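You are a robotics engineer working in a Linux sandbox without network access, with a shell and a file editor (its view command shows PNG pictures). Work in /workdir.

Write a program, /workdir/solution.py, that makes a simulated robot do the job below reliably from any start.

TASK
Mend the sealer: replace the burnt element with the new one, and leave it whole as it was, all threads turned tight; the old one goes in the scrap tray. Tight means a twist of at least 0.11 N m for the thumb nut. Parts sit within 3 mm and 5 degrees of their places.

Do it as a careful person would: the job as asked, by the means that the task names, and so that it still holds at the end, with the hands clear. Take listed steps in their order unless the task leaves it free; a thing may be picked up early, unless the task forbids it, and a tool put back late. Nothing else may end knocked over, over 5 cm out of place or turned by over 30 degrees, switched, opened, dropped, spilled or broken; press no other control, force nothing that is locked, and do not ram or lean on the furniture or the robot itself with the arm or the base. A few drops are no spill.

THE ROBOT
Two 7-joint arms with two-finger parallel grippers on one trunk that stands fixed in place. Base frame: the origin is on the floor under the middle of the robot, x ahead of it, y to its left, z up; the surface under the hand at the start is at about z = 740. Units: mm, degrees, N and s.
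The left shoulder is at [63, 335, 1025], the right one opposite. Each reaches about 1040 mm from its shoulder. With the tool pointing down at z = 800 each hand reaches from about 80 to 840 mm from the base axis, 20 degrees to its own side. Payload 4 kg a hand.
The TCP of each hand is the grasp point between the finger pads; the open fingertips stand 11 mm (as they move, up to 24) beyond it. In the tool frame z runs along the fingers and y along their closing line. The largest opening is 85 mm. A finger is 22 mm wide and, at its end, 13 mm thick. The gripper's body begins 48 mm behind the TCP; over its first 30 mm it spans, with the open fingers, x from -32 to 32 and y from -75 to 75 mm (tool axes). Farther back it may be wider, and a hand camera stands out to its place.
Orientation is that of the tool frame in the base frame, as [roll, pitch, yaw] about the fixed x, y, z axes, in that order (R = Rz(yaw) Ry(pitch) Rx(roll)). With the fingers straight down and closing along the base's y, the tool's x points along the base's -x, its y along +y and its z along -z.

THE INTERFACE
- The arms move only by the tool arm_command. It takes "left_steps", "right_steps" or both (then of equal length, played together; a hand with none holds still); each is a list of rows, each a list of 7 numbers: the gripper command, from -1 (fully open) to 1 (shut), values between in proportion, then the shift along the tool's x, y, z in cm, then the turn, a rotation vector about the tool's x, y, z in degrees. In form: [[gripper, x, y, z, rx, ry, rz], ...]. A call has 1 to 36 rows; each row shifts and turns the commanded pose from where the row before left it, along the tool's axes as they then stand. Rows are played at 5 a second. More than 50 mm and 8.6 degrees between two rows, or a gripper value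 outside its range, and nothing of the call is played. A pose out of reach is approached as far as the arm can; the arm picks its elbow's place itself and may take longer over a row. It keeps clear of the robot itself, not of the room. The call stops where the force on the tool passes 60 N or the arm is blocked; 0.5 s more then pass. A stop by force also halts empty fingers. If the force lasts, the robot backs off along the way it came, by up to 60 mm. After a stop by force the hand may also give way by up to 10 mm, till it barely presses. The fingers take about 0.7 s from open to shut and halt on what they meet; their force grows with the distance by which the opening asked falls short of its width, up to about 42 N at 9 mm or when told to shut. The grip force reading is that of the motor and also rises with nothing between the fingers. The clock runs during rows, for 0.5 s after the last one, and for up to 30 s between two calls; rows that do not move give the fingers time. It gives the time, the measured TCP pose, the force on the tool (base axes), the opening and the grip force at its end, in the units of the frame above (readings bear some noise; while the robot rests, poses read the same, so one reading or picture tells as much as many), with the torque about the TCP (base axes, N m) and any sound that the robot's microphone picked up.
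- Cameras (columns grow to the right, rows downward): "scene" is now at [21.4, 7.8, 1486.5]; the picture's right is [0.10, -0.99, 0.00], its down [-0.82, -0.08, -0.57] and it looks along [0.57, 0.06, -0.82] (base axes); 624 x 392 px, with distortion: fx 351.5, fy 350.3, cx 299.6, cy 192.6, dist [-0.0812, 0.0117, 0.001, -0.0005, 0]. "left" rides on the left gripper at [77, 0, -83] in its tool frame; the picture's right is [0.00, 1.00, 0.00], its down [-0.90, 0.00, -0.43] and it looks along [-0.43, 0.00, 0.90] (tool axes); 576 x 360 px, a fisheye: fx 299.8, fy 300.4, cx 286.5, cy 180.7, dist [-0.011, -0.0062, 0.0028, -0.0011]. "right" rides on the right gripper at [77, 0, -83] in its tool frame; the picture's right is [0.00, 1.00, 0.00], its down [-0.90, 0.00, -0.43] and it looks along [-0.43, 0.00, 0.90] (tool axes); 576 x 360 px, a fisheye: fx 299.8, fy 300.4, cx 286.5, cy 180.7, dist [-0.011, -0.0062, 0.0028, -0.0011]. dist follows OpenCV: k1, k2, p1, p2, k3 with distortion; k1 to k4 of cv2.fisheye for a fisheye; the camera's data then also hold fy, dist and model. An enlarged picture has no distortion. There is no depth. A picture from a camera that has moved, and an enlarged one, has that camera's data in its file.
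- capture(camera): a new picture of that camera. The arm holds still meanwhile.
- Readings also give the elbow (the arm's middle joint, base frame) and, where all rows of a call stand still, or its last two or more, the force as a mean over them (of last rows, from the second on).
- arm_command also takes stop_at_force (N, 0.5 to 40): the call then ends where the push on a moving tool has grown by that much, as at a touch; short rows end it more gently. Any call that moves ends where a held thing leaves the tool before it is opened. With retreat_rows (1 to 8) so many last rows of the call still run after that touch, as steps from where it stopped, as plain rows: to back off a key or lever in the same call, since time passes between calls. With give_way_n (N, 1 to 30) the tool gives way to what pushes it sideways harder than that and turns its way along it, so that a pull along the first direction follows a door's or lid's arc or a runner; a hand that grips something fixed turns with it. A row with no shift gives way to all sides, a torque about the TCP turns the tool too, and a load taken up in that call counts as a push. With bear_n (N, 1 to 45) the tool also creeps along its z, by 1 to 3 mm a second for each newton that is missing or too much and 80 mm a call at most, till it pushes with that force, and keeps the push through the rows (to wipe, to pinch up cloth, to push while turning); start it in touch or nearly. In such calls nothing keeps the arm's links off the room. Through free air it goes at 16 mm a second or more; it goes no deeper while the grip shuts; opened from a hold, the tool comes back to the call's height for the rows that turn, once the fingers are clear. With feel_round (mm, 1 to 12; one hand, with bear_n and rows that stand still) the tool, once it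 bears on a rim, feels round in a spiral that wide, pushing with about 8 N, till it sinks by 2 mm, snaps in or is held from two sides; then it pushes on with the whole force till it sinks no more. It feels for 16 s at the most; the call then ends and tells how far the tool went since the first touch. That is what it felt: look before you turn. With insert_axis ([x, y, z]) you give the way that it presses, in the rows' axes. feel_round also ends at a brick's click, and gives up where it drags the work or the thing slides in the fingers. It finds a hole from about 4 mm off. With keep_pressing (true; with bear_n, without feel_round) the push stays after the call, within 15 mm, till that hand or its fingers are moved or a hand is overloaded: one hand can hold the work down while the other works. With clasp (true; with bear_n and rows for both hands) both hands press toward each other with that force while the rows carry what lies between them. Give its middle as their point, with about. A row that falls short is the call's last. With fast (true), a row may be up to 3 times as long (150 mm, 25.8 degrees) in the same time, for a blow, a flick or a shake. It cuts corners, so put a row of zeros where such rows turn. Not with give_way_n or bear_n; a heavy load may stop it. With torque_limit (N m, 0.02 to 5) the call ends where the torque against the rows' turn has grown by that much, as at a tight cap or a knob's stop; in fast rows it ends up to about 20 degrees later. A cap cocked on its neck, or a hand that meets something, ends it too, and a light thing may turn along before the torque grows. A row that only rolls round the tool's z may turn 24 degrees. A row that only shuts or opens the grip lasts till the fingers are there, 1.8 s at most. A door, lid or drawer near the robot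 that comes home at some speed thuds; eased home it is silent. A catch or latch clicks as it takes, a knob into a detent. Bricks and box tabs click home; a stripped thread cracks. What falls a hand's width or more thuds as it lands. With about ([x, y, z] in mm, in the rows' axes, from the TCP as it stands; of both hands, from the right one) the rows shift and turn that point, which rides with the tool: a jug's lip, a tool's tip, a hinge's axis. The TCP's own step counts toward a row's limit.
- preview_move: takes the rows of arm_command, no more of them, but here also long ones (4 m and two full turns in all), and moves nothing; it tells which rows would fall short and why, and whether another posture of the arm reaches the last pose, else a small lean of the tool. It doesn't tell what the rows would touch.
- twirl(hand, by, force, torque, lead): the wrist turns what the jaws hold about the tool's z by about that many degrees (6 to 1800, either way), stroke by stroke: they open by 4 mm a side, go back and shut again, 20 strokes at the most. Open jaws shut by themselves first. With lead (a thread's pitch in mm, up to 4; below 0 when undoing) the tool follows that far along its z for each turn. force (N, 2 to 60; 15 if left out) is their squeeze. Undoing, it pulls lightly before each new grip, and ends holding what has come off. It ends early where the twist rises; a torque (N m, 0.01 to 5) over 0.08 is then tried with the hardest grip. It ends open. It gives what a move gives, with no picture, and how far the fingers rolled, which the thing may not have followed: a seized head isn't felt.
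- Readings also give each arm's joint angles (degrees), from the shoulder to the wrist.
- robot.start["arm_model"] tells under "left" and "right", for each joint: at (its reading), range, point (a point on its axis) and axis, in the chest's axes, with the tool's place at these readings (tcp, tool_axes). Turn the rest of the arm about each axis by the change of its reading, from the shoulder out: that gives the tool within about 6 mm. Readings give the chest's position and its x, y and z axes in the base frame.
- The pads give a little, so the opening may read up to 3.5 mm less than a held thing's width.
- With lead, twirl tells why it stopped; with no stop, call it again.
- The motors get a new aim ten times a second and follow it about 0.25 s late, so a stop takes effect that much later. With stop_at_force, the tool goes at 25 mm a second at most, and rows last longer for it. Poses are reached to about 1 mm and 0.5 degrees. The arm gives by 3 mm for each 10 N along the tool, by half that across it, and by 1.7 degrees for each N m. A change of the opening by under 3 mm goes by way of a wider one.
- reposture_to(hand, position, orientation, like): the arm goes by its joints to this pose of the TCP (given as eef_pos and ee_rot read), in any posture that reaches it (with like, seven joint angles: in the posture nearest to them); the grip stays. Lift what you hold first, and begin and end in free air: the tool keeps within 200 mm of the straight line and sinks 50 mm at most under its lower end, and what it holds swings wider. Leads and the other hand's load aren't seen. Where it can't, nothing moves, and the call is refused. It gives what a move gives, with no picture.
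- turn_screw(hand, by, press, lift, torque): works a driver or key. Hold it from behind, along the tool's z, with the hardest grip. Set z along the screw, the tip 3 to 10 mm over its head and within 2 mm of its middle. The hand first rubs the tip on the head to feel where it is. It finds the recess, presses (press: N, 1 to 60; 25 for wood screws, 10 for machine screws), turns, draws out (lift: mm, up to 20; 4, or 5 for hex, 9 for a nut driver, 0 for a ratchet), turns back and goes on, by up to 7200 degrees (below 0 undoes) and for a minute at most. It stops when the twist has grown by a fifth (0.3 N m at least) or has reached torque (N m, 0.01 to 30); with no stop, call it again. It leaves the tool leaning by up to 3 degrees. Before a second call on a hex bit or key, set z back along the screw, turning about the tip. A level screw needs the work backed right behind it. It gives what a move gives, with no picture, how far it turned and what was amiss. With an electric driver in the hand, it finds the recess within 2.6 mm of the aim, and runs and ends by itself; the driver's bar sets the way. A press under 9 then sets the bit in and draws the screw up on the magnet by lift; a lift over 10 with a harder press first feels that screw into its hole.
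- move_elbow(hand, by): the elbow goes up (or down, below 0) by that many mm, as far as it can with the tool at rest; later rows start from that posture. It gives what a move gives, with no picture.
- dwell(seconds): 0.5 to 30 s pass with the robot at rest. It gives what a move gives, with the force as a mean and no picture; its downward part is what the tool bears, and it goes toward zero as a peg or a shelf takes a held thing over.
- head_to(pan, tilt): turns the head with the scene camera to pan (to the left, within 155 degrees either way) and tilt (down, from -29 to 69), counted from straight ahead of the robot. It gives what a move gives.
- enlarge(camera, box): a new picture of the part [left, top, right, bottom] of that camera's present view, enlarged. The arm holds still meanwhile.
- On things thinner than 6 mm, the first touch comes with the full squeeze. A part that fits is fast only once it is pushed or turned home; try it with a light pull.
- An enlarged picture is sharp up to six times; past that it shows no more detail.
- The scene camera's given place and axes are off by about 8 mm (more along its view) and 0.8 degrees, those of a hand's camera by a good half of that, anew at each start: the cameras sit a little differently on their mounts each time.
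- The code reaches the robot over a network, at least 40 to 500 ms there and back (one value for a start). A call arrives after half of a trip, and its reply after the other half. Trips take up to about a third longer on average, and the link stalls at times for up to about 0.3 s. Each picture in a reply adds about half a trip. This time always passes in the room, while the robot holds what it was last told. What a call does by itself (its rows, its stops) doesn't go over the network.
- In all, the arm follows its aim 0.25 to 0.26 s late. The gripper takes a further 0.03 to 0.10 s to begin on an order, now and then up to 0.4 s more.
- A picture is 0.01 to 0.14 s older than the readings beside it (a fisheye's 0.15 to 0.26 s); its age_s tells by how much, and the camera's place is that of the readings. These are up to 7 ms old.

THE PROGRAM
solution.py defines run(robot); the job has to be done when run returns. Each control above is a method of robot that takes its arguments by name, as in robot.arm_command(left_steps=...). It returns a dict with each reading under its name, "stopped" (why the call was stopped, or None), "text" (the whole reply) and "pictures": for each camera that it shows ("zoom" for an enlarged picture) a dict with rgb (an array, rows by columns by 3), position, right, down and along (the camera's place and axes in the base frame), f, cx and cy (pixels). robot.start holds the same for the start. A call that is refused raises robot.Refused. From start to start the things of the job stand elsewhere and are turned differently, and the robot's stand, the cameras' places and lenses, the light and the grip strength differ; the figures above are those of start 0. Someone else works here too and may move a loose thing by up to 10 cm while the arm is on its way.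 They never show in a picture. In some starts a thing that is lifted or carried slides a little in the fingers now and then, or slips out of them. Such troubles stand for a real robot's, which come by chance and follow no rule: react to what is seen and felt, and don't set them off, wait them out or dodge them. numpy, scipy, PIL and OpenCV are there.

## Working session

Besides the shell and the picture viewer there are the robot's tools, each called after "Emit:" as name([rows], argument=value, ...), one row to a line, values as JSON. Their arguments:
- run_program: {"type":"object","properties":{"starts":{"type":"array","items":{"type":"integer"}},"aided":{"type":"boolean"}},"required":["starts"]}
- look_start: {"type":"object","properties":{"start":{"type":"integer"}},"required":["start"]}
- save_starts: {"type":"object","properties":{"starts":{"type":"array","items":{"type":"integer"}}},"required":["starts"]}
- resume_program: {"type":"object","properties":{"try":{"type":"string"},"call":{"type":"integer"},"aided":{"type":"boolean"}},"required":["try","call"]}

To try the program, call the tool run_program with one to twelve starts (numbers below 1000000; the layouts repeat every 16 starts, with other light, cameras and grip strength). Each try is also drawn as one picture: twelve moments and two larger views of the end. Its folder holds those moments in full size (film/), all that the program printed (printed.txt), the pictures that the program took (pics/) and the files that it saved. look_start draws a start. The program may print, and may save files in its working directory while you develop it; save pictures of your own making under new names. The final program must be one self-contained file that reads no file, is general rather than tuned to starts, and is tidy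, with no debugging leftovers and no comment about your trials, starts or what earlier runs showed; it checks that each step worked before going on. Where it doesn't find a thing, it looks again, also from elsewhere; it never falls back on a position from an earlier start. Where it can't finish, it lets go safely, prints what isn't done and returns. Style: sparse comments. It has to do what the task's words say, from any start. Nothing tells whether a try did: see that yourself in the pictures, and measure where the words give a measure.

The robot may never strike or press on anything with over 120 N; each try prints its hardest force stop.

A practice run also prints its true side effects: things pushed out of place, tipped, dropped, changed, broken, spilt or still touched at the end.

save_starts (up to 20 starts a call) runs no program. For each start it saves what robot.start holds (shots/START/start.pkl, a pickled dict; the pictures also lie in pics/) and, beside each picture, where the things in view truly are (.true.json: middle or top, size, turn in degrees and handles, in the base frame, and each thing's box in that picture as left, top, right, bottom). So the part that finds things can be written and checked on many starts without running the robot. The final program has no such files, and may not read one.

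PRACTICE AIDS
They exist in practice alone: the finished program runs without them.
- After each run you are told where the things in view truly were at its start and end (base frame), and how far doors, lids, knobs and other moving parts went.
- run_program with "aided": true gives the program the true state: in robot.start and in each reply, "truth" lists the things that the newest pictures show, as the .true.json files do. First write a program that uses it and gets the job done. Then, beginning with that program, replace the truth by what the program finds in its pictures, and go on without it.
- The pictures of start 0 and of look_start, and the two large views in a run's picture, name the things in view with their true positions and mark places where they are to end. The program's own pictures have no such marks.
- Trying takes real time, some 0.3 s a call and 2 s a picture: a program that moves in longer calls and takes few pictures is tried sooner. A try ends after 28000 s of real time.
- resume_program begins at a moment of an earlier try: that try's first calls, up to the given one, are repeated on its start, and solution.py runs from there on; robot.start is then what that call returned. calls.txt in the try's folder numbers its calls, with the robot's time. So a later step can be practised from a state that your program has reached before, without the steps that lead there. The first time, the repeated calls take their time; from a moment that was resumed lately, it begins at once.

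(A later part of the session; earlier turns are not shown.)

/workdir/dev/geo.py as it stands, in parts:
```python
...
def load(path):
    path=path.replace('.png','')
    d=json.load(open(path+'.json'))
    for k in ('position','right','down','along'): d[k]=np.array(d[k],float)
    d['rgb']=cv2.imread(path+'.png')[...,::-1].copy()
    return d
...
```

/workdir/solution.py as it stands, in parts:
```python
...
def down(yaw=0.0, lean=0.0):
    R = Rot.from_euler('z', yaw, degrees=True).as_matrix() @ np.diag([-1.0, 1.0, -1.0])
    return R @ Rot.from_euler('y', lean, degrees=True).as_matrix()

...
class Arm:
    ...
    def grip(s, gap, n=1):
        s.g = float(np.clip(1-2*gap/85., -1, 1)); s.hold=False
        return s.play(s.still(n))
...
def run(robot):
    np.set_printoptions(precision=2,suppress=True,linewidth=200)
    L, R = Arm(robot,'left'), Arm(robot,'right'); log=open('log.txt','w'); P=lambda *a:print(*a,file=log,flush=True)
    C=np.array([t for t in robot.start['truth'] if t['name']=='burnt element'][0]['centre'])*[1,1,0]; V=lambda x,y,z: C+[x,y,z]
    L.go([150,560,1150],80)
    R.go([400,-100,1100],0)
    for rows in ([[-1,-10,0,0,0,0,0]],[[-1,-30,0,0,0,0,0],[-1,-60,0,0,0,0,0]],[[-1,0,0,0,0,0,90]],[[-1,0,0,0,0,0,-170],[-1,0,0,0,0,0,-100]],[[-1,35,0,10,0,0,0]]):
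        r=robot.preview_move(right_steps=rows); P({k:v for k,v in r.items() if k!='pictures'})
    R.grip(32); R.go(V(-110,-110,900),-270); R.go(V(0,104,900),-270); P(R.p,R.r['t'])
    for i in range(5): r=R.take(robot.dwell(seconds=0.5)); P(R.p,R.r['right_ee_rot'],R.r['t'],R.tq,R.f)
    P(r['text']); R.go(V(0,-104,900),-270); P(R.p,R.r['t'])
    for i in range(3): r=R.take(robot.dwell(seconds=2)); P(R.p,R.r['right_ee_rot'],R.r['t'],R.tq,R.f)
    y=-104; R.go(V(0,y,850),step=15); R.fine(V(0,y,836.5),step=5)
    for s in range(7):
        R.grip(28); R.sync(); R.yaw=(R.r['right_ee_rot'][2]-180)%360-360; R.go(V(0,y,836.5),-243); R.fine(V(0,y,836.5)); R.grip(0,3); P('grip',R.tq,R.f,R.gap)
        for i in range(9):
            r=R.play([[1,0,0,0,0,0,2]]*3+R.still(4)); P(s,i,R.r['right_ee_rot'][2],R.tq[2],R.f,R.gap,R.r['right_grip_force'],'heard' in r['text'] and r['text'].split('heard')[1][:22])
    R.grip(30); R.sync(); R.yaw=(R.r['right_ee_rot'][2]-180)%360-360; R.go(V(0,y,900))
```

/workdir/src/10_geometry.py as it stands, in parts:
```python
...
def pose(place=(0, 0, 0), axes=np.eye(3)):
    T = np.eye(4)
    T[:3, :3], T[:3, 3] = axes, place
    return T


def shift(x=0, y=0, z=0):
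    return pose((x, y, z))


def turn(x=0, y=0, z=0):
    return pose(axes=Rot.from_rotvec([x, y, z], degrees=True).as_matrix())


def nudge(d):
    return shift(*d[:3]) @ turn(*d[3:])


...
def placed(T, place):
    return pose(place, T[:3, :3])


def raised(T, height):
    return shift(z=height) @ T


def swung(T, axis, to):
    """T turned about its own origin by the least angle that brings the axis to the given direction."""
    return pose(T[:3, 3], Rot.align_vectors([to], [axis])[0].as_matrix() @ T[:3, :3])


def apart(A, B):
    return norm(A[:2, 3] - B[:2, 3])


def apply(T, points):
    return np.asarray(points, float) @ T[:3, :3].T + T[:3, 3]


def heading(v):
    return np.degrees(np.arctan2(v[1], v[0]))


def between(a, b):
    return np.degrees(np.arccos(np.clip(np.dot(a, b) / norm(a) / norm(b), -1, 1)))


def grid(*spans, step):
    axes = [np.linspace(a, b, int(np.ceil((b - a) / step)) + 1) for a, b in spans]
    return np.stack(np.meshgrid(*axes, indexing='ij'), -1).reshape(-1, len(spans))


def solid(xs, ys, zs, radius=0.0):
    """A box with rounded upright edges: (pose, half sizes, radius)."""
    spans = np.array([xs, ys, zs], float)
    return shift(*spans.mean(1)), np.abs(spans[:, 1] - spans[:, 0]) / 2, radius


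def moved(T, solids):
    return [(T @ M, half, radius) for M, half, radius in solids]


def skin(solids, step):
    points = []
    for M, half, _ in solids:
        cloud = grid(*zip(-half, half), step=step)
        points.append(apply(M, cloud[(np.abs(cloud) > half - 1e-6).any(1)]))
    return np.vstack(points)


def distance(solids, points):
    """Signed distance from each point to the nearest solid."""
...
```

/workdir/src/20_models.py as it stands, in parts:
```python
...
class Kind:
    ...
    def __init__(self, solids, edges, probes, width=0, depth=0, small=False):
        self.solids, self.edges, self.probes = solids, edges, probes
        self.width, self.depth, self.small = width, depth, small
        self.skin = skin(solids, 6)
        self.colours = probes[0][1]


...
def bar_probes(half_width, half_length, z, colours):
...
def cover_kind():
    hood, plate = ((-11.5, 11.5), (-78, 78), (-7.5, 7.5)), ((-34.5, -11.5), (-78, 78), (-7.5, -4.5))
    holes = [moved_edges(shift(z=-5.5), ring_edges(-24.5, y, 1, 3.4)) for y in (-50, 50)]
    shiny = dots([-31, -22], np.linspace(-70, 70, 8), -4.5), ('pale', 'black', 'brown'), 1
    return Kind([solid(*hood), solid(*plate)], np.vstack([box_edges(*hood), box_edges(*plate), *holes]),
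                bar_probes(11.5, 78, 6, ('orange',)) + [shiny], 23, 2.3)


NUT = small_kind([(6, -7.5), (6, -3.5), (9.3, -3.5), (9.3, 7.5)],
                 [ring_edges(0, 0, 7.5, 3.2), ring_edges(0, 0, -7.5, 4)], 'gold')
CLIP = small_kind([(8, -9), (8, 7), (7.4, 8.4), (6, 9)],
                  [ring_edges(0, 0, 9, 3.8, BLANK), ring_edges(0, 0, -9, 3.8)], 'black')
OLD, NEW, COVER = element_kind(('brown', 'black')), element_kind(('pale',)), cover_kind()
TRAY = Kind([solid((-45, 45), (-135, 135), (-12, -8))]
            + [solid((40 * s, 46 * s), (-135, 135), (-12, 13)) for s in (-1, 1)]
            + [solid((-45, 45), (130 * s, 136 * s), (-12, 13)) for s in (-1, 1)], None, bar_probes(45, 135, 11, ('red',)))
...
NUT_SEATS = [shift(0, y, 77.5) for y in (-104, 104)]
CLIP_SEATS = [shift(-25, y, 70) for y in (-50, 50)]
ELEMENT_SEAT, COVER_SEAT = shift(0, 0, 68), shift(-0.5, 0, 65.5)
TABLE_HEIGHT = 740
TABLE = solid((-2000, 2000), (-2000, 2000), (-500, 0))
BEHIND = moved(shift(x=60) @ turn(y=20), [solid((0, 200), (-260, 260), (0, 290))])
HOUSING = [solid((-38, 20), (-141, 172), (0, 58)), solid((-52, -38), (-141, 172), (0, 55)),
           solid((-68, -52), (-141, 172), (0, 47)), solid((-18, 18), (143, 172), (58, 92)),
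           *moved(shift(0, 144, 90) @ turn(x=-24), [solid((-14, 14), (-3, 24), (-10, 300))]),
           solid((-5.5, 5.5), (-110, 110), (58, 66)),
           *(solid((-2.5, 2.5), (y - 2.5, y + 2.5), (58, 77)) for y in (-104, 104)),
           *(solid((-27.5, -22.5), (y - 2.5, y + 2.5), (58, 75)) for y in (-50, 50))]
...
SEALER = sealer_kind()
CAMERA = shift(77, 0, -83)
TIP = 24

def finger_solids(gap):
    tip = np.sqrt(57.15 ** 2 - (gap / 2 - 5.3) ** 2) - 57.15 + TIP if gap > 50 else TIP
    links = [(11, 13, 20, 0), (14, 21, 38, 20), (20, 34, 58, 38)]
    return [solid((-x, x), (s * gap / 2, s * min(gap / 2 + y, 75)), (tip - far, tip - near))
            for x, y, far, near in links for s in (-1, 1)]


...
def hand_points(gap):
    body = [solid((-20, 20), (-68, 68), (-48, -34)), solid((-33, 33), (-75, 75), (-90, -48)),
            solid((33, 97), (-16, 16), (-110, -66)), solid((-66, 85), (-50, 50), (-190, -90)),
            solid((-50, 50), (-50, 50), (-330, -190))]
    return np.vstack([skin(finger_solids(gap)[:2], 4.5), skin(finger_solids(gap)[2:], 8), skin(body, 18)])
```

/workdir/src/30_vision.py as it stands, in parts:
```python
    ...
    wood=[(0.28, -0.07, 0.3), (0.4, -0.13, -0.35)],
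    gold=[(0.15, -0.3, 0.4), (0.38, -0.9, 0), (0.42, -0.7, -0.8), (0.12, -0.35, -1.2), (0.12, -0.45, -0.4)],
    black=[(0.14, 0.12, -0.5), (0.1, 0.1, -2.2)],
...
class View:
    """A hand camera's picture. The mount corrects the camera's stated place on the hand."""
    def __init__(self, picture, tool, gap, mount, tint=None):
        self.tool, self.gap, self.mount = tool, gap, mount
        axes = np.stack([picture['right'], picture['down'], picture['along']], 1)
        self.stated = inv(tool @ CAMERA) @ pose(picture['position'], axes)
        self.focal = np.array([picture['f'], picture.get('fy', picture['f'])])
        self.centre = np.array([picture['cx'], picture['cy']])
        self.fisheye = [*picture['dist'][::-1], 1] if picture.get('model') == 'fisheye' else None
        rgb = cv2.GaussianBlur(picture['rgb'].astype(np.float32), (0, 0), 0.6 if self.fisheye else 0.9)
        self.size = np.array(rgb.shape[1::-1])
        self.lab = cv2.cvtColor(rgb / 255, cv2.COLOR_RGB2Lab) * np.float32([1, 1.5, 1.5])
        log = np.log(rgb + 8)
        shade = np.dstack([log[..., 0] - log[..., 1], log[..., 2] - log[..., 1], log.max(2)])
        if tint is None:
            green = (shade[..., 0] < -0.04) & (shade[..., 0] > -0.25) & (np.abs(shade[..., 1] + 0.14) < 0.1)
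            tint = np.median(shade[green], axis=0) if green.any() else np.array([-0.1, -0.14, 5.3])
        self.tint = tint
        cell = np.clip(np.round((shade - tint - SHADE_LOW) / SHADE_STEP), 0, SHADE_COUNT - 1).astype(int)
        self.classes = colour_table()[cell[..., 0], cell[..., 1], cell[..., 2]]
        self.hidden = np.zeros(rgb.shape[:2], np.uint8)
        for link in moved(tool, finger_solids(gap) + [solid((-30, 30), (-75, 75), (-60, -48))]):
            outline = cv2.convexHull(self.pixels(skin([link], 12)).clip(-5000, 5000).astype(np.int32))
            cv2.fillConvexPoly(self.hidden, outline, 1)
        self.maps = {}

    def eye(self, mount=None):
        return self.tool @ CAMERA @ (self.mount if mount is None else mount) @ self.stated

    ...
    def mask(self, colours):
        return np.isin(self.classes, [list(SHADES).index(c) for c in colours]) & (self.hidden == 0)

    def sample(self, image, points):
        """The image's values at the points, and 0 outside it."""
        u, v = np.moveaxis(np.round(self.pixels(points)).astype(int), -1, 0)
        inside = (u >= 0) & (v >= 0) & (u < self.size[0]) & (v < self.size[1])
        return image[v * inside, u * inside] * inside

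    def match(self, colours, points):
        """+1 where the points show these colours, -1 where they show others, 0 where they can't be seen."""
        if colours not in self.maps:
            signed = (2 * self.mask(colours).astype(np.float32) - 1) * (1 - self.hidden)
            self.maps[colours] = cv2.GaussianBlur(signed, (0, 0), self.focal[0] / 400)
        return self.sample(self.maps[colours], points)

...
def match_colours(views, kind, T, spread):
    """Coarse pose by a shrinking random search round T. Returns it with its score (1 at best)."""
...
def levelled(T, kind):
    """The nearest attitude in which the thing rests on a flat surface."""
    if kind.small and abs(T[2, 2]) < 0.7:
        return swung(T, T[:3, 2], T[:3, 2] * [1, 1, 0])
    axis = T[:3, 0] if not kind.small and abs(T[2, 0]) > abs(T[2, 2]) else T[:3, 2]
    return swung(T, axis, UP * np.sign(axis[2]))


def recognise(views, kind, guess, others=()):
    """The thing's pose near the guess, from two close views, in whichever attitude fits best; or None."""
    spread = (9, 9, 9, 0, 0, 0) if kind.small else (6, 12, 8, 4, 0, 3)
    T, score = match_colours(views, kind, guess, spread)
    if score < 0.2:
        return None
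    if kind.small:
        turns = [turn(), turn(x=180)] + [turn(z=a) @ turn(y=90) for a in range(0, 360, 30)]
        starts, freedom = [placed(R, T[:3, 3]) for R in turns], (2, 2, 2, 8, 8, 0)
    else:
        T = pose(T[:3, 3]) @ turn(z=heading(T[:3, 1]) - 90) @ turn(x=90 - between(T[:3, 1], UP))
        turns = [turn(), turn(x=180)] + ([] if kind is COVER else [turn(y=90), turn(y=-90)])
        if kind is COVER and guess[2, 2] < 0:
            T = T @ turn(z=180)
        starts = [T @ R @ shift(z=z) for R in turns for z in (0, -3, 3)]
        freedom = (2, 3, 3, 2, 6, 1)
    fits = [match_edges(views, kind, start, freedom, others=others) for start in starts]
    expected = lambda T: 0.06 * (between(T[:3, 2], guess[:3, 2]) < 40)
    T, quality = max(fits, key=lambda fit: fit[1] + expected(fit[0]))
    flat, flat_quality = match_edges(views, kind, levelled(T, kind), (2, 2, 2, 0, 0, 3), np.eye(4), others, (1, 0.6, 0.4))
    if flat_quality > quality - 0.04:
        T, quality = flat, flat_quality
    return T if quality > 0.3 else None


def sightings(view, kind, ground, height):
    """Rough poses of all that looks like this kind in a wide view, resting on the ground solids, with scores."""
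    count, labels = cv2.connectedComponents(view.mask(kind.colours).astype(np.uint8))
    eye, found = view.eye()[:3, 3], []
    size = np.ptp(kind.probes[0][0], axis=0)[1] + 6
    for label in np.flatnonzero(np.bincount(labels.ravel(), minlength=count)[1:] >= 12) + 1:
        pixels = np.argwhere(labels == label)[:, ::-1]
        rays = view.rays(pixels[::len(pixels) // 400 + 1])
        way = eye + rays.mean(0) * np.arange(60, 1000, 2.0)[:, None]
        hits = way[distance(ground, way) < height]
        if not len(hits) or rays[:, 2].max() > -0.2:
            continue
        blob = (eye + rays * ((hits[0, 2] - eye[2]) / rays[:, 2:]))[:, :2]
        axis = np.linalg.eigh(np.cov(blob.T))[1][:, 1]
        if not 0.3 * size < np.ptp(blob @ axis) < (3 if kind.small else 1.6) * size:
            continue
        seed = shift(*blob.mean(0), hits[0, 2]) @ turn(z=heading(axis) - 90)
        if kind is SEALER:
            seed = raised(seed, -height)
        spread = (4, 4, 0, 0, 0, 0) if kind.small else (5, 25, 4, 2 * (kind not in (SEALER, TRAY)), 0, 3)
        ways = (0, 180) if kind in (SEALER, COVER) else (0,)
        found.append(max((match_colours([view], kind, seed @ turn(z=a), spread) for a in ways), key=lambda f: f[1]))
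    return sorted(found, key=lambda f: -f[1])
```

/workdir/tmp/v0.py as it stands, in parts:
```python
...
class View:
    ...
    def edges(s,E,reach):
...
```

View /workdir/tmp/a.png

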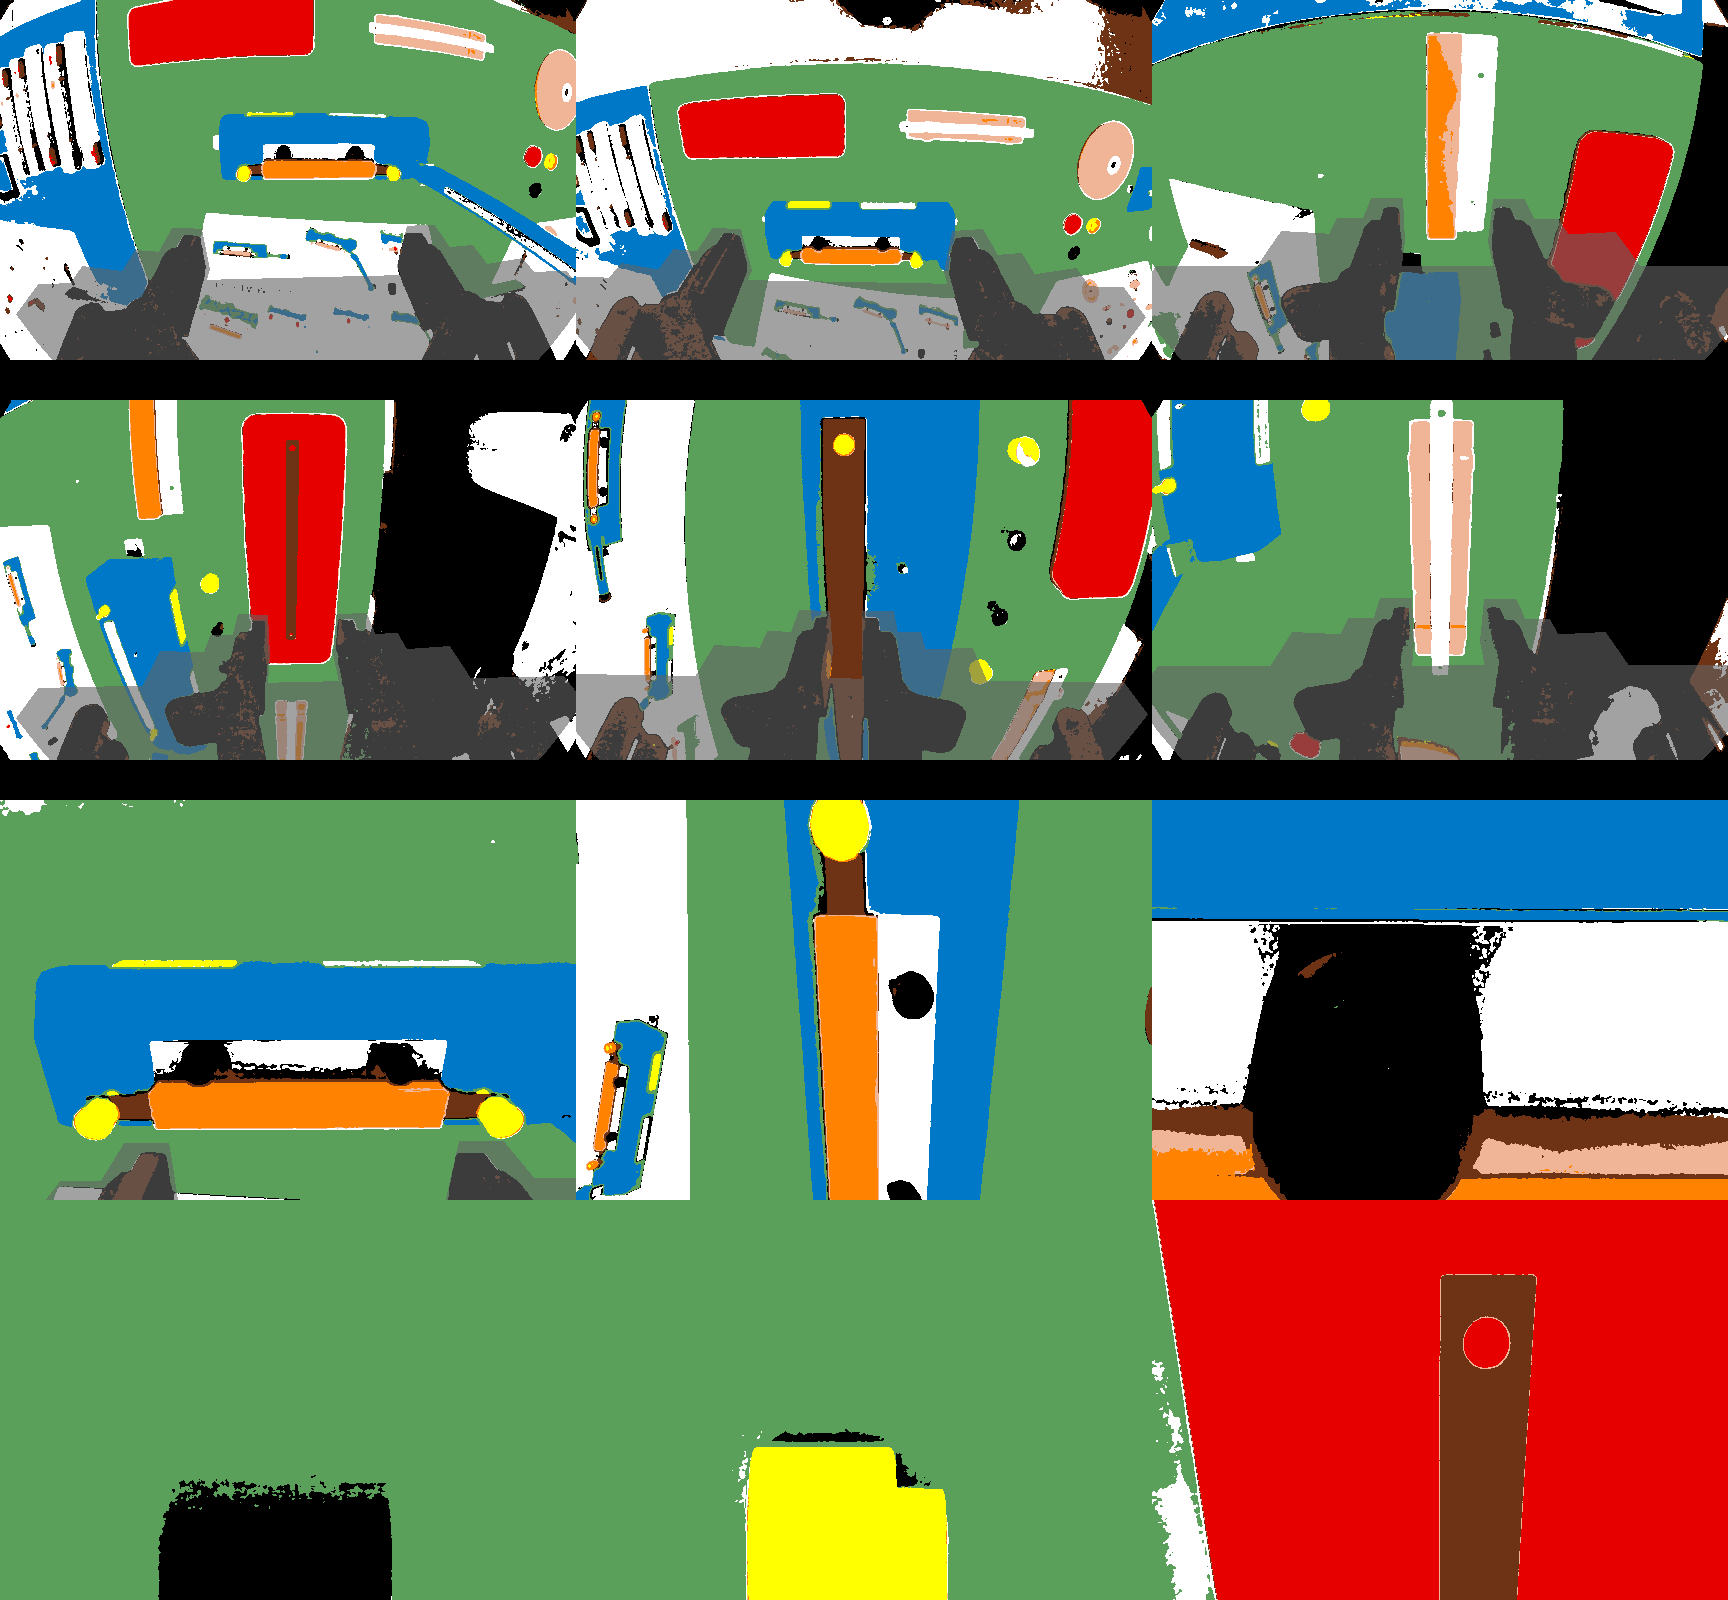

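```bash
cd /workdir; python - <<'E'
import re
def sub(f,a,b):
    s=open(f).read(); assert a in s,(f,a); open(f,'w').write(s.replace(a,b))
m='src/20_models.py'; v='src/30_vision.py'
sub(m,"bar_probes(11.5, 78, 6, ('orange',))","bar_probes(11.5, 78, 6, ('orange', 'wood'))")
sub(m,"self.skin = skin(solids, 6)","self.outline = skin(solids, 20) if edges is None else edges[:, :3]")
sub(v,"finger_solids(gap) + [solid((-30, 30), (-75, 75), (-60, -48))]","finger_solids(gap)")
sub(v,"gold=[(0.15, -0.3, 0.4),","gold=[(0.12, -0.12, 0.35),")
s=open(v).read(); a=s.index('def recognise'); b=s.index('def sightings')
s=s[:a]+'''def recognise(views, kind, guess, others=()):
    """The thing's pose near the guess, from two close views, in whichever attitude fits best; or None."""
    if kind.small:
        place = match_colours(views, kind, guess, (9, 9, 9, 0, 0, 0))[0][:3, 3]
        turns = [turn(), turn(x=180)] + [turn(z=a) @ turn(y=90) for a in range(0, 360, 30)]
        starts, freedom = [placed(R, place) for R in turns], (2, 2, 2, 8, 8, 0)
    else:
        T = shift(*guess[:3, 3]) @ turn(z=heading(guess[:3, 1]) - 90) @ turn(x=90 - between(guess[:3, 1], UP))
        if kind is COVER and guess[2, 2] < 0:
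            T = T @ turn(z=180)
        T = match_colours(views, kind, T, (6, 12, 9, 5, 8 * (kind is COVER), 3))[0]
        turns = [turn(), turn(x=180)] + ([] if kind is COVER else [turn(y=90), turn(y=-90)])
        starts, freedom = [T @ shift(z=z) @ R for R in turns for z in (0, -3, 3)], (2, 3, 3, 2, 6, 1)
    fits = [match_edges(views, kind, start, freedom, others=others) for start in [guess] + starts]
    T, quality = max(fits, key=lambda fit: fit[1] + 0.05 * (between(fit[0][:3, 2], guess[:3, 2]) < 40))
    flat, flat_quality = match_edges(views, kind, levelled(T, kind), (2, 2, 2, 0, 0, 3), np.eye(4), others, (1, 0.6, 0.4))
    if flat_quality > quality - 0.04:
        T, quality = flat, flat_quality
    return T if quality > 0.3 and shows_colour(views, kind, T) else None


def shows_colour(views, kind, T):
    return max(view.match(kind.colours, apply(T, kind.probes[0][0])).mean() for view in views) > -0.3


'''+s[b:]
open(v,'w').write(s)
E
cat > src/40_hand.py <<'E'


# ---------------------------------------------------------------- one arm

class Retry(Exception):
    """A step went wrong; it can be tried again."""


class GiveUp(Exception):
    """A step can't be done."""


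class Hand:
    def __init__(self, robot, side):
        self.robot, self.side = robot, side
        self.outward = 1 if side == 'left' else -1
        self.shoulder = np.array([63.0, 335.0 * self.outward])
        self.read(robot.start)
        self.aim, self.opening = self.at, 85
        self.load, self.grip = None, None
        self.mount, self.tint, self.sealer = np.eye(4), None, None
        self.lens = View(robot.start['pictures'][side], self.at, self.gap, self.mount)

    def read(self, reply):
        get = lambda name: reply[f'{self.side}_{name}']
        self.at = pose(get('eef_pos'), Rot.from_euler('xyz', get('ee_rot'), degrees=True).as_matrix())
        self.force = np.array(reply.get(f'{self.side}_mean force', get('force')), float)
        self.twist, self.gap, self.text = get('wrist_torque')[2], get('finger_gap'), reply['text']
        return reply

    def stretch(self, *poses):
        return max(norm(T[:2, 3] - self.shoulder) for T in poses)

    def split(self, T):
        """Place, yaw and tilt. The wrist can't turn the camera past the shoulder, so yaw counts on from there."""
        x, y, z, w = Rot.from_matrix((T @ DOWN)[:3, :3]).as_quat()
        bearing = heading(T[:2, 3] - self.shoulder)
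        yaw = bearing + (2 * heading((w, z)) - bearing) % 360
        tilt = Rot.from_matrix((turn(z=-yaw) @ T @ DOWN)[:3, :3]).as_rotvec(degrees=True)
        return np.array([*T[:3, 3], yaw, *tilt[:2]])

    def wrist_allows(self, T):
        return 16 < self.split(T)[3] - heading(T[:2, 3] - self.shoulder) < 344

    def steps(self, start, goal, step, swing=7.5):
        a, b = self.split(start), self.split(goal)
        count = max(1, int(np.ceil(max(norm(b[:3] - a[:3]) / step, norm(b[3:] - a[3:]) / swing))))
        return [shift(*c[:3]) @ turn(z=c[3]) @ turn(*c[4:]) @ DOWN for c in np.linspace(a, b, count + 1)[1:]]

    def row(self, start, end):
        change = inv(start) @ end
        spin = Rot.from_matrix(change[:3, :3]).as_rotvec(degrees=True)
        return [round(float(v), 5) for v in (1 - 2 * self.opening / 85, *change[:3, 3] / 10, *spin)]

    def reaches(self, way):
        poses = [self.aim]
        for goal in way:
            poses += self.steps(poses[-1], goal, 150, 45)
        rows = [self.row(a, b) for a, b in zip(poses, poses[1:])]
        try:
            return 'fall short' not in self.robot.preview_move(**{f'{self.side}_steps': rows})['text']
        except self.robot.Refused:
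            return False

    def move(self, *legs, step=40, **how):
        """Plays the legs: a pose to go to, a finger opening, or None for a pause. True if a set limit stopped it."""
        rows = []
        for leg in legs:
            poses = [self.aim]
            if np.ndim(leg) == 2:
                change = inv(self.aim) @ leg
                roll = self.split(self.aim)[3] - self.split(leg)[3]
                if norm(change[:3, 3]) < 4 and change[2, 2] > 0.9997 and abs(roll) > 8:
                    count = int(np.ceil(abs(roll) / 23))
                    poses += [self.aim @ turn(z=roll * (k + 1) / count) for k in range(count)]
                poses += self.steps(poses[-1], leg, step)
            else:
                self.opening = self.opening if leg is None else min(float(leg), 85)
                poses.append(self.aim)
            rows += [self.row(a, b) for a, b in zip(poses, poses[1:])]
            self.aim = poses[-1]
        return any(self.play(rows[k:k + 36], how) for k in range(0, len(rows), 36))

    def play(self, rows, how):
        stopped = self.read(self.robot.arm_command(**{f'{self.side}_steps': rows}, **how))['stopped']
        short = 'out of reach' in self.text
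        if stopped or short or 'bear_n' in how:
            give = self.at[:3, :3].T @ self.force * [0.15, 0.15, 0.3]
            self.aim = self.at @ shift(*-give * (norm(self.force) > 2.5))
            self.opening = 85 * (1 - rows[-1][0]) / 2
        if self.load and self.gap < 1.5:
            part, self.load = self.load, None
            part.pose, part.sure, part.lost = self.at @ self.grip, False, True
            raise Retry(f'the {part.name} slipped out')
        if short or (stopped and not how):
            raise Retry('the arm was stopped' if stopped else 'a pose was out of reach')
        return bool(stopped)

    def settle(self, goal, step=15, tolerance=0.5):
        """Goes to the goal and corrects the aim until the measured pose agrees."""
        for _ in range(7):
            self.move(goal, None, step=step)
            error = inv(goal) @ self.at
            spin = Rot.from_matrix(error[:3, :3]).as_rotvec(degrees=True)
            if norm(error[:3, 3] * [1, 1, 0.6]) < tolerance and norm(spin) < 0.7 * tolerance:
                break
            self.aim = goal @ nudge(0.5 * np.r_[error[:3, 3], spin])
        self.aim = goal if norm(error[:3, 3]) < tolerance else self.aim

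    def rest(self):
        self.read(self.robot.dwell(seconds=0.5))

    def look(self, points=None):
        """A picture taken at rest: the whole view, or enlarged round the points."""
        for _ in range(3):
            before = self.at
            if points is None:
                picture = self.read(self.robot.capture(camera=self.side))['pictures'][self.side]
            else:
                self.lens.tool, self.lens.mount = self.at, self.mount
                pixels = self.lens.pixels(points)
                low = np.clip(pixels.min(0) - 8, 0, self.lens.size - 60)
                high = np.clip(pixels.max(0) + 8, low + 60, self.lens.size)
                box = [int(v) for v in (*low, *high)]
                picture = self.read(self.robot.enlarge(camera=self.side, box=box))['pictures']['zoom']
            if norm(self.at[:3, 3] - before[:3, 3]) < 0.25:
                break
            self.rest()
        view = View(picture, self.at, self.gap, self.mount, self.tint)
        self.tint = view.tint
        return view
E
cat > src/50_job.py <<'E'


# ---------------------------------------------------------------- the job

class Part:
    def __init__(self, name, kind, seat=None):
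        self.name, self.kind, self.seat = name, kind, seat
        self.pose = None
        self.sure = False  # the pose was measured from close by
        self.lost = False  # the pose is only where it was last held
        self.fast = False  # turned tight or clicked home


def vantage(target, yaw, where, lean=0):
    """The tool pose from which the target lies at `where` in the tool's frame."""
    return shift(*target) @ down(yaw, lean) @ shift(*-np.array(where, float))


def around(T, kind, margin):
    box = grid(*zip(kind.outline.min(0) - margin, kind.outline.max(0) + margin), step=60)
    return apply(T, box)


def upright(T, limit=12):
    return between(T[:3, 2], UP) < limit


class Workbench:
    """Knows where things are, and moves the hands among them."""

    ROOM_CORNER, ROOM_CELL = np.array([-400.0, -480.0]), 3.0

    def __init__(self, robot):
        self.hands = [Hand(robot, 'right'), Hand(robot, 'left')]
        self.hand = self.hands[0]
        self.clips = [Part('cover clip', CLIP, seat) for seat in CLIP_SEATS]
        self.nuts = [Part('thumb nut', NUT, seat) for seat in NUT_SEATS]
        self.cover = Part('cover', COVER, COVER_SEAT)
        self.old, self.new = Part('burnt element', OLD, ELEMENT_SEAT), Part('new element', NEW, ELEMENT_SEAT)
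        self.tray = Part('scrap tray', TRAY)
        self.parts = [*self.clips, *self.nuts, self.cover, self.old, self.new, self.tray]
        self.room, self.attempt = None, 0

    @property
    def sealer(self):
        return self.hand.sealer

    def seat(self, part):
        return self.sealer @ part.seat

    def obstacles(self, but=None, strict=False):
        solids = moved(self.sealer, [TABLE] + HOUSING + BEHIND * strict)
        for part in self.parts:
            if part.pose is not None and not part.lost and part is not but and part is not self.hand.load:
                solids += moved(part.pose, part.kind.solids)
        return solids

    def room_at(self, points):
        """How much bare table there is round each point."""
        cells = np.round((apply(inv(self.sealer), points)[:, :2] - self.ROOM_CORNER) / self.ROOM_CELL).astype(int)
        return self.room[tuple(np.clip(cells, 0, np.array(self.room.shape) - 1).T)]

    def clear(self, T, opening, part=None, strict=True):
        """Whether the hand fits there; if strict, it also keeps off whatever isn't bare table."""
        points = apply(T, hand_points(opening))
        if not self.hand.wrist_allows(T) or distance(self.obstacles(part, strict), points).min() < 0.3:
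            return False
        low = points[points[:, 2] < self.sealer[2, 3] + 30]
        if not strict or self.room is None or not len(low):
            return True
        if part is not None and part is not self.hand.load:
            level = np.c_[low[:, :2], np.full(len(low), part.pose[2, 3])]
            low = low[distance(moved(part.pose, part.kind.solids), level) > 22]
        return bool((self.room_at(low) > 3).all())

    def routes(self, goal, opening, strict):
        """Clear ways to the goal: straight, or across at some height, or by the front of the sealer."""
        hand, start = self.hand, self.hand.aim
        points = hand_points(opening)
        if hand.load:
            points = np.vstack([points, apply(hand.grip, hand.load.kind.outline[::2])])
        solids = self.obstacles(strict=strict)
        padded = solids + moved(raised(self.sealer, 22), [TABLE])

        def free(a, b, solids, margin):
            return all(distance(solids, apply(T, points)).min() > margin for T in [a] + hand.steps(a, b, 18, 12))

        if free(start, goal, padded, 8):
            yield [start, goal]
        front = apply(self.sealer, (-170, 0, 0))
        for detour in (False, True):
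            for height in min(start[2, 3], goal[2, 3]) + np.array([0, 12, 25, 40, 60, 85, 115, 150, 200]):
                a, b = raised(start, height - start[2, 3]), raised(goal, height - goal[2, 3])
                way = [a, placed(a, (*front[:2], height)), placed(b, (*front[:2], height)), b] if detour else [a, b]
                if all(free(p, q, padded, 8) for p, q in zip(way, way[1:])) and free(b, goal, solids, 0) \
                        and (height >= start[2, 3] or free(start, a, solids, 0)):
                    yield way + [goal]
                    break

    def travel(self, goal, opening=None, then=(), strict=True):
        """Goes to the goal if it, and the poses meant to follow, can be reached. True if so."""
        hand = self.hand
        opening = hand.opening if opening is None or hand.load else opening
        gap = round(hand.gap) if hand.load else round(opening)
        if not self.clear(goal, gap, strict=False):
            return False
        for way in self.routes(goal, gap, strict):
            if hand.reaches(way + list(then)):
                way = [b for a, b in zip([hand.aim] + way, way[:1] + way[1:]) if b is way[0] or not np.allclose(a, b)]
                fingers = [opening] if opening != hand.opening else []
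                hand.move(way[0], *fingers, *way[1:], None, None, step=22 if hand.load else 40)
                return True
        return False

    def yaws(self, along=None):
        """Yaws to try: square to the sealer, or along the given heading, first; least wrist travel first."""
        hand = self.hand
        base = heading(self.sealer[:3, 0]) if along is None else along
        now = hand.split(hand.aim)[3]
        travel = lambda a: abs(hand.split(placed(down(base + a), hand.aim[:3, 3]))[3] - now)
        first = sorted((0, 90, 180, 270) if along is None else (0, 180), key=travel)
        first = first[self.attempt % len(first):] + first[:self.attempt % len(first)]
        return [base + a for a in first + sorted(set(range(0, 360, 30)) - set(first), key=travel)]

    def overlook(self):
        for height in (320, 280, 240):
            for yaw in (0, 30, -30):
                goal = self.sealer @ placed(down(yaw), (-205, 10 * self.hand.outward, height))
                if self.travel(goal, 85):
                    return
        raise Retry('no way to a view of the table')

    def retire(self, hand):
        hand.move(placed(down(140 * hand.outward), (190, 500 * hand.outward, 1130)))

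    def use(self, *poses):
        """Changes hands if the poses are a stretch for this one and nearer to the other."""
        other = self.hands[self.hand is self.hands[0]]
        stretch = self.hand.stretch(*poses)
        if stretch > 625 and other.stretch(*poses) < stretch - 25 and not self.hand.load:
            self.change_hands()

    def change_hands(self):
        self.overlook()
        self.retire(self.hand)
        self.hand = self.hands[self.hand is self.hands[0]]
        self.overlook()

    # ---- finding things

    def find_sealer(self):
        self.retire(self.hands[1])
        ground = moved(shift(z=TABLE_HEIGHT), [TABLE])
        for place in ((380, -100), (380, 100), (380, -250), (250, -100)):
            self.hand.move(placed(down(heading(place - self.hand.shoulder) - 35), (*place, 1120)), None)
            for T, score in sightings(self.hand.look(), SEALER, ground, 72)[:1]:
                if score > 0.4:
                    for hand in self.hands:
                        hand.sealer = T
                    self.assume_seated()
                    return
        raise Retry('the sealer was not found')

    def assume_seated(self):
        for part in (*self.clips, *self.nuts, self.cover, self.old):
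            part.pose, part.sure = self.seat(part), True

    def calibrate(self):
        """Finds the sealer's exact pose and the camera's true place on the hand from views all round."""
        hand, views, poses = self.hand, [], []
        for yaw, lean in ((0, -12), (90, 0), (180, 22), (270, 0), (0, 12))[::-hand.outward]:
            for more, share, height in ((m, s, h) for h in (125, 105) for s in (1, 0.4) for m in (0, 30, -30)):
                goal = self.sealer @ vantage((-12, 0, 70), yaw + more, (-5, 0, height + 8 * self.attempt), lean * share)
                if self.travel(goal, 85):
                    view = hand.look(apply(self.sealer, grid((-60, 30), (-130, 130), (60, 90), step=90)))
                    T = match_colours([view], SEALER, self.sealer, (10, 10, 8, 0, 0, 2))[0]
                    T, quality = match_edges([view], SEALER, T, (5, 5, 5, 1, 1, 2), reaches=(4, 3, 2, 1, 0.5))
                    if quality > 0.4:
                        views.append(view)
                        poses.append(T)
                    break
        if len(views) < 4:
            raise Retry('too few good views of the sealer')
        A = np.vstack([np.c_[np.eye(3), -view.tool[:3, :3]] for view in views] + [np.c_[np.zeros((3, 3)), 0.1 * np.eye(3)]])
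        fit = np.linalg.lstsq(A, np.r_[np.ravel([T[:3, 3] for T in poses]), 0, 0, 0], rcond=None)[0]
        for view in views:
            view.mount = shift(*fit[3:]) @ hand.mount
        T = shift(*fit[:3]) @ turn(z=heading(sum(T[:3, 0] for T in poses)))
        T, quality = match_edges(views, SEALER, T, (5, 5, 5, 0, 0, 2), reaches=(4, 3, 2, 1.2, 0.7, 0.4, 0.4),
                                 mount_freedom=(4, 4, 4, 0.6, 0.6, 0.6))
        hand.sealer = T
        if quality < 0.5:
            raise Retry('the views of the sealer do not agree')
        hand.mount = views[0].mount
        self.assume_seated()

    def survey(self):
        """Looks over the table: where the tray is, and where there is room."""
        self.overlook()
        view = self.hand.look()
        cells = np.stack(np.indices((180, 320)), -1) * self.ROOM_CELL + self.ROOM_CORNER
        bare = view.sample(view.mask(('table',)).astype(np.uint8), apply(self.sealer, np.dstack([cells, 0 * cells[..., 0]])))
        bare = cv2.morphologyEx(bare.astype(np.uint8), cv2.MORPH_CLOSE, np.ones((3, 3), np.uint8))
        self.room = cv2.distanceTransform(np.pad(bare, 1), cv2.DIST_L2, 5)[1:-1, 1:-1] * self.ROOM_CELL
        self.note_tray(sightings(view, TRAY, moved(self.sealer, [TABLE]), 12))
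        return view

    def note_tray(self, found):
        for T, score in found[:1]:
            if score > 0.5:
                self.tray.pose = placed(T, (*T[:2, 3], self.sealer[2, 3] + 12))
                return True
        return False

    def lookouts(self, near):
        """Wide views: from the front, from all round the given place, then further along the table."""
        yield self.survey()
        ground = (*near[:2, 3], self.sealer[2, 3])
        places = [(ground, yaw) for yaw in (90, 180, 270, 0)]
        places += [(apply(self.sealer, (x, y, 0)), yaw) for x, y, yaw in
                   ((-110, -260, 90), (40, -60, 90), (40, 60, 270), (-110, 260, 270), (-200, 0, 180))]
        for target, yaw in places:
            self.use(shift(*target))
            goals = (vantage(target, heading(self.sealer[:3, 0]) + yaw + more, (10, 0, height))
                     for height in (220, 180, 270) for more in (0, 35, -35))
            if any(self.travel(goal, 85) for goal in goals):
                yield self.hand.look()

    def guesses(self, part):
        if part.pose is not None and not part.lost:
            yield part.pose
        near = self.sealer @ shift(x=-150) if part.pose is None else part.pose
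        part.lost, tried = True, []
        for view in self.lookouts(near):
            found = sightings(view, part.kind, self.obstacles(part), 8)
            for T, score in sorted(found, key=lambda f: apart(f[0], near) / 1500 - f[1])[:5]:
                if score > 0.4 and apart(T, near) < 450 and not self.is_twin(part, T) \
                        and sum(apart(T, before) < 15 for before in tried) < 2:
                    tried.append(T)
                    yield T

    def is_twin(self, part, T):
        return any(other is not part and other.kind is part.kind and not other.lost and apart(other.pose, T) < 13
                   for other in self.parts)

    def inspect(self, part, guess):
        """Two close views of what is at the guess; the part's pose, if it is the part."""
        hand, kind, place = self.hand, part.kind, guess[:3, 3]
        ahead, height, opening = (14, 62, 36) if kind.small else (-12, 122, 85)
        others = self.obstacles(part)

        def in_sight(T):
            sight = np.linspace(place + 6 * UP, (T @ CAMERA)[:3, 3], 30)[3:]
            return distance(others, sight).min() > 3

        for strict, more in ((True, 0), (True, 45), (False, 20), (False, 90)):
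            for yaw in self.yaws(None if kind.small else heading(guess[:3, 1])):
                pair = [vantage(place, yaw, (ahead, side, height + more)) for side in (-33, 33)]
                pair.sort(key=lambda T: apart(T, hand.aim))
                if all(in_sight(T) and self.clear(T @ shift(z=9), opening, strict=strict) for T in pair) \
                        and self.travel(pair[0], opening, pair[1:], strict):
                    points = around(shift(*place), kind, 13) if kind.small else around(guess, kind, 12)
                    views = [hand.look(points)]
                    hand.move(pair[1], None, None, step=25)
                    views.append(hand.look(points))
                    return recognise(views, kind, guess, others)
        return None

    def locate(self, part):
        if part.sure:
            return
        for guess in self.guesses(part):
            self.use(guess)
            T = self.inspect(part, guess)
            if T is not None and not self.is_twin(part, T):
                part.pose, part.sure, part.lost = T, True, False
                return
        raise Retry(f'the {part.name} was not found')

    def offset(self, part, T):
        """How far the part is aside of the pose T and above it."""
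        return apart(part.pose, T), part.pose[2, 3] - T[2, 3]

    def seated(self, part):
        aside, above = self.offset(part, self.seat(part))
        if part.kind.small:
            return aside < 2.5 and abs(above) < 2 and upright(part.pose, 5)
        skew = between(part.pose[:3, 1], self.sealer[:3, 1])
        skew = min(skew, 180 - skew) if part.kind is NEW else skew
        return aside < 2.5 and abs(above) < 2 and skew < 1.5 and upright(part.pose, 5)

    def on_post(self, part):
        """Whether a nut or clip is on its stud or pin, however loosely."""
        aside, above = self.offset(part, self.seat(part))
        return part.kind.small and aside < 2.5 and -3 < above < 11 and upright(part.pose)
E
cat > src/60_steps.py <<'E'


class Job(Workbench):
    HOVER = 38
    TIGHT, FIRM = 0.22, 0.15  # N m: the twist aimed for, and the least accepted where the fingers slip first
    PITCH = 0.8

    # ---- taking hold

    def grasps(self, part, usual=False):
        """Tool poses that hold the part; `usual` keeps to those from which it can be fitted."""
        kind, T = part.kind, part.pose
        back = shift(z=kind.depth - TIP)
        if kind.small:
            lying = abs(T[2, 2]) < 0.7
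            return [placed(down(yaw, lean), T[:3, 3]) @ back for lean in ((0,) if usual else (0, 15, -15))
                    for yaw in self.yaws(heading(T[:3, 2]) if lying else None)]
        level = shift(*T[:3, 3]) @ turn(z=heading(T[:3, 1])) @ turn(y=between(T[:3, 1], UP) - 90)
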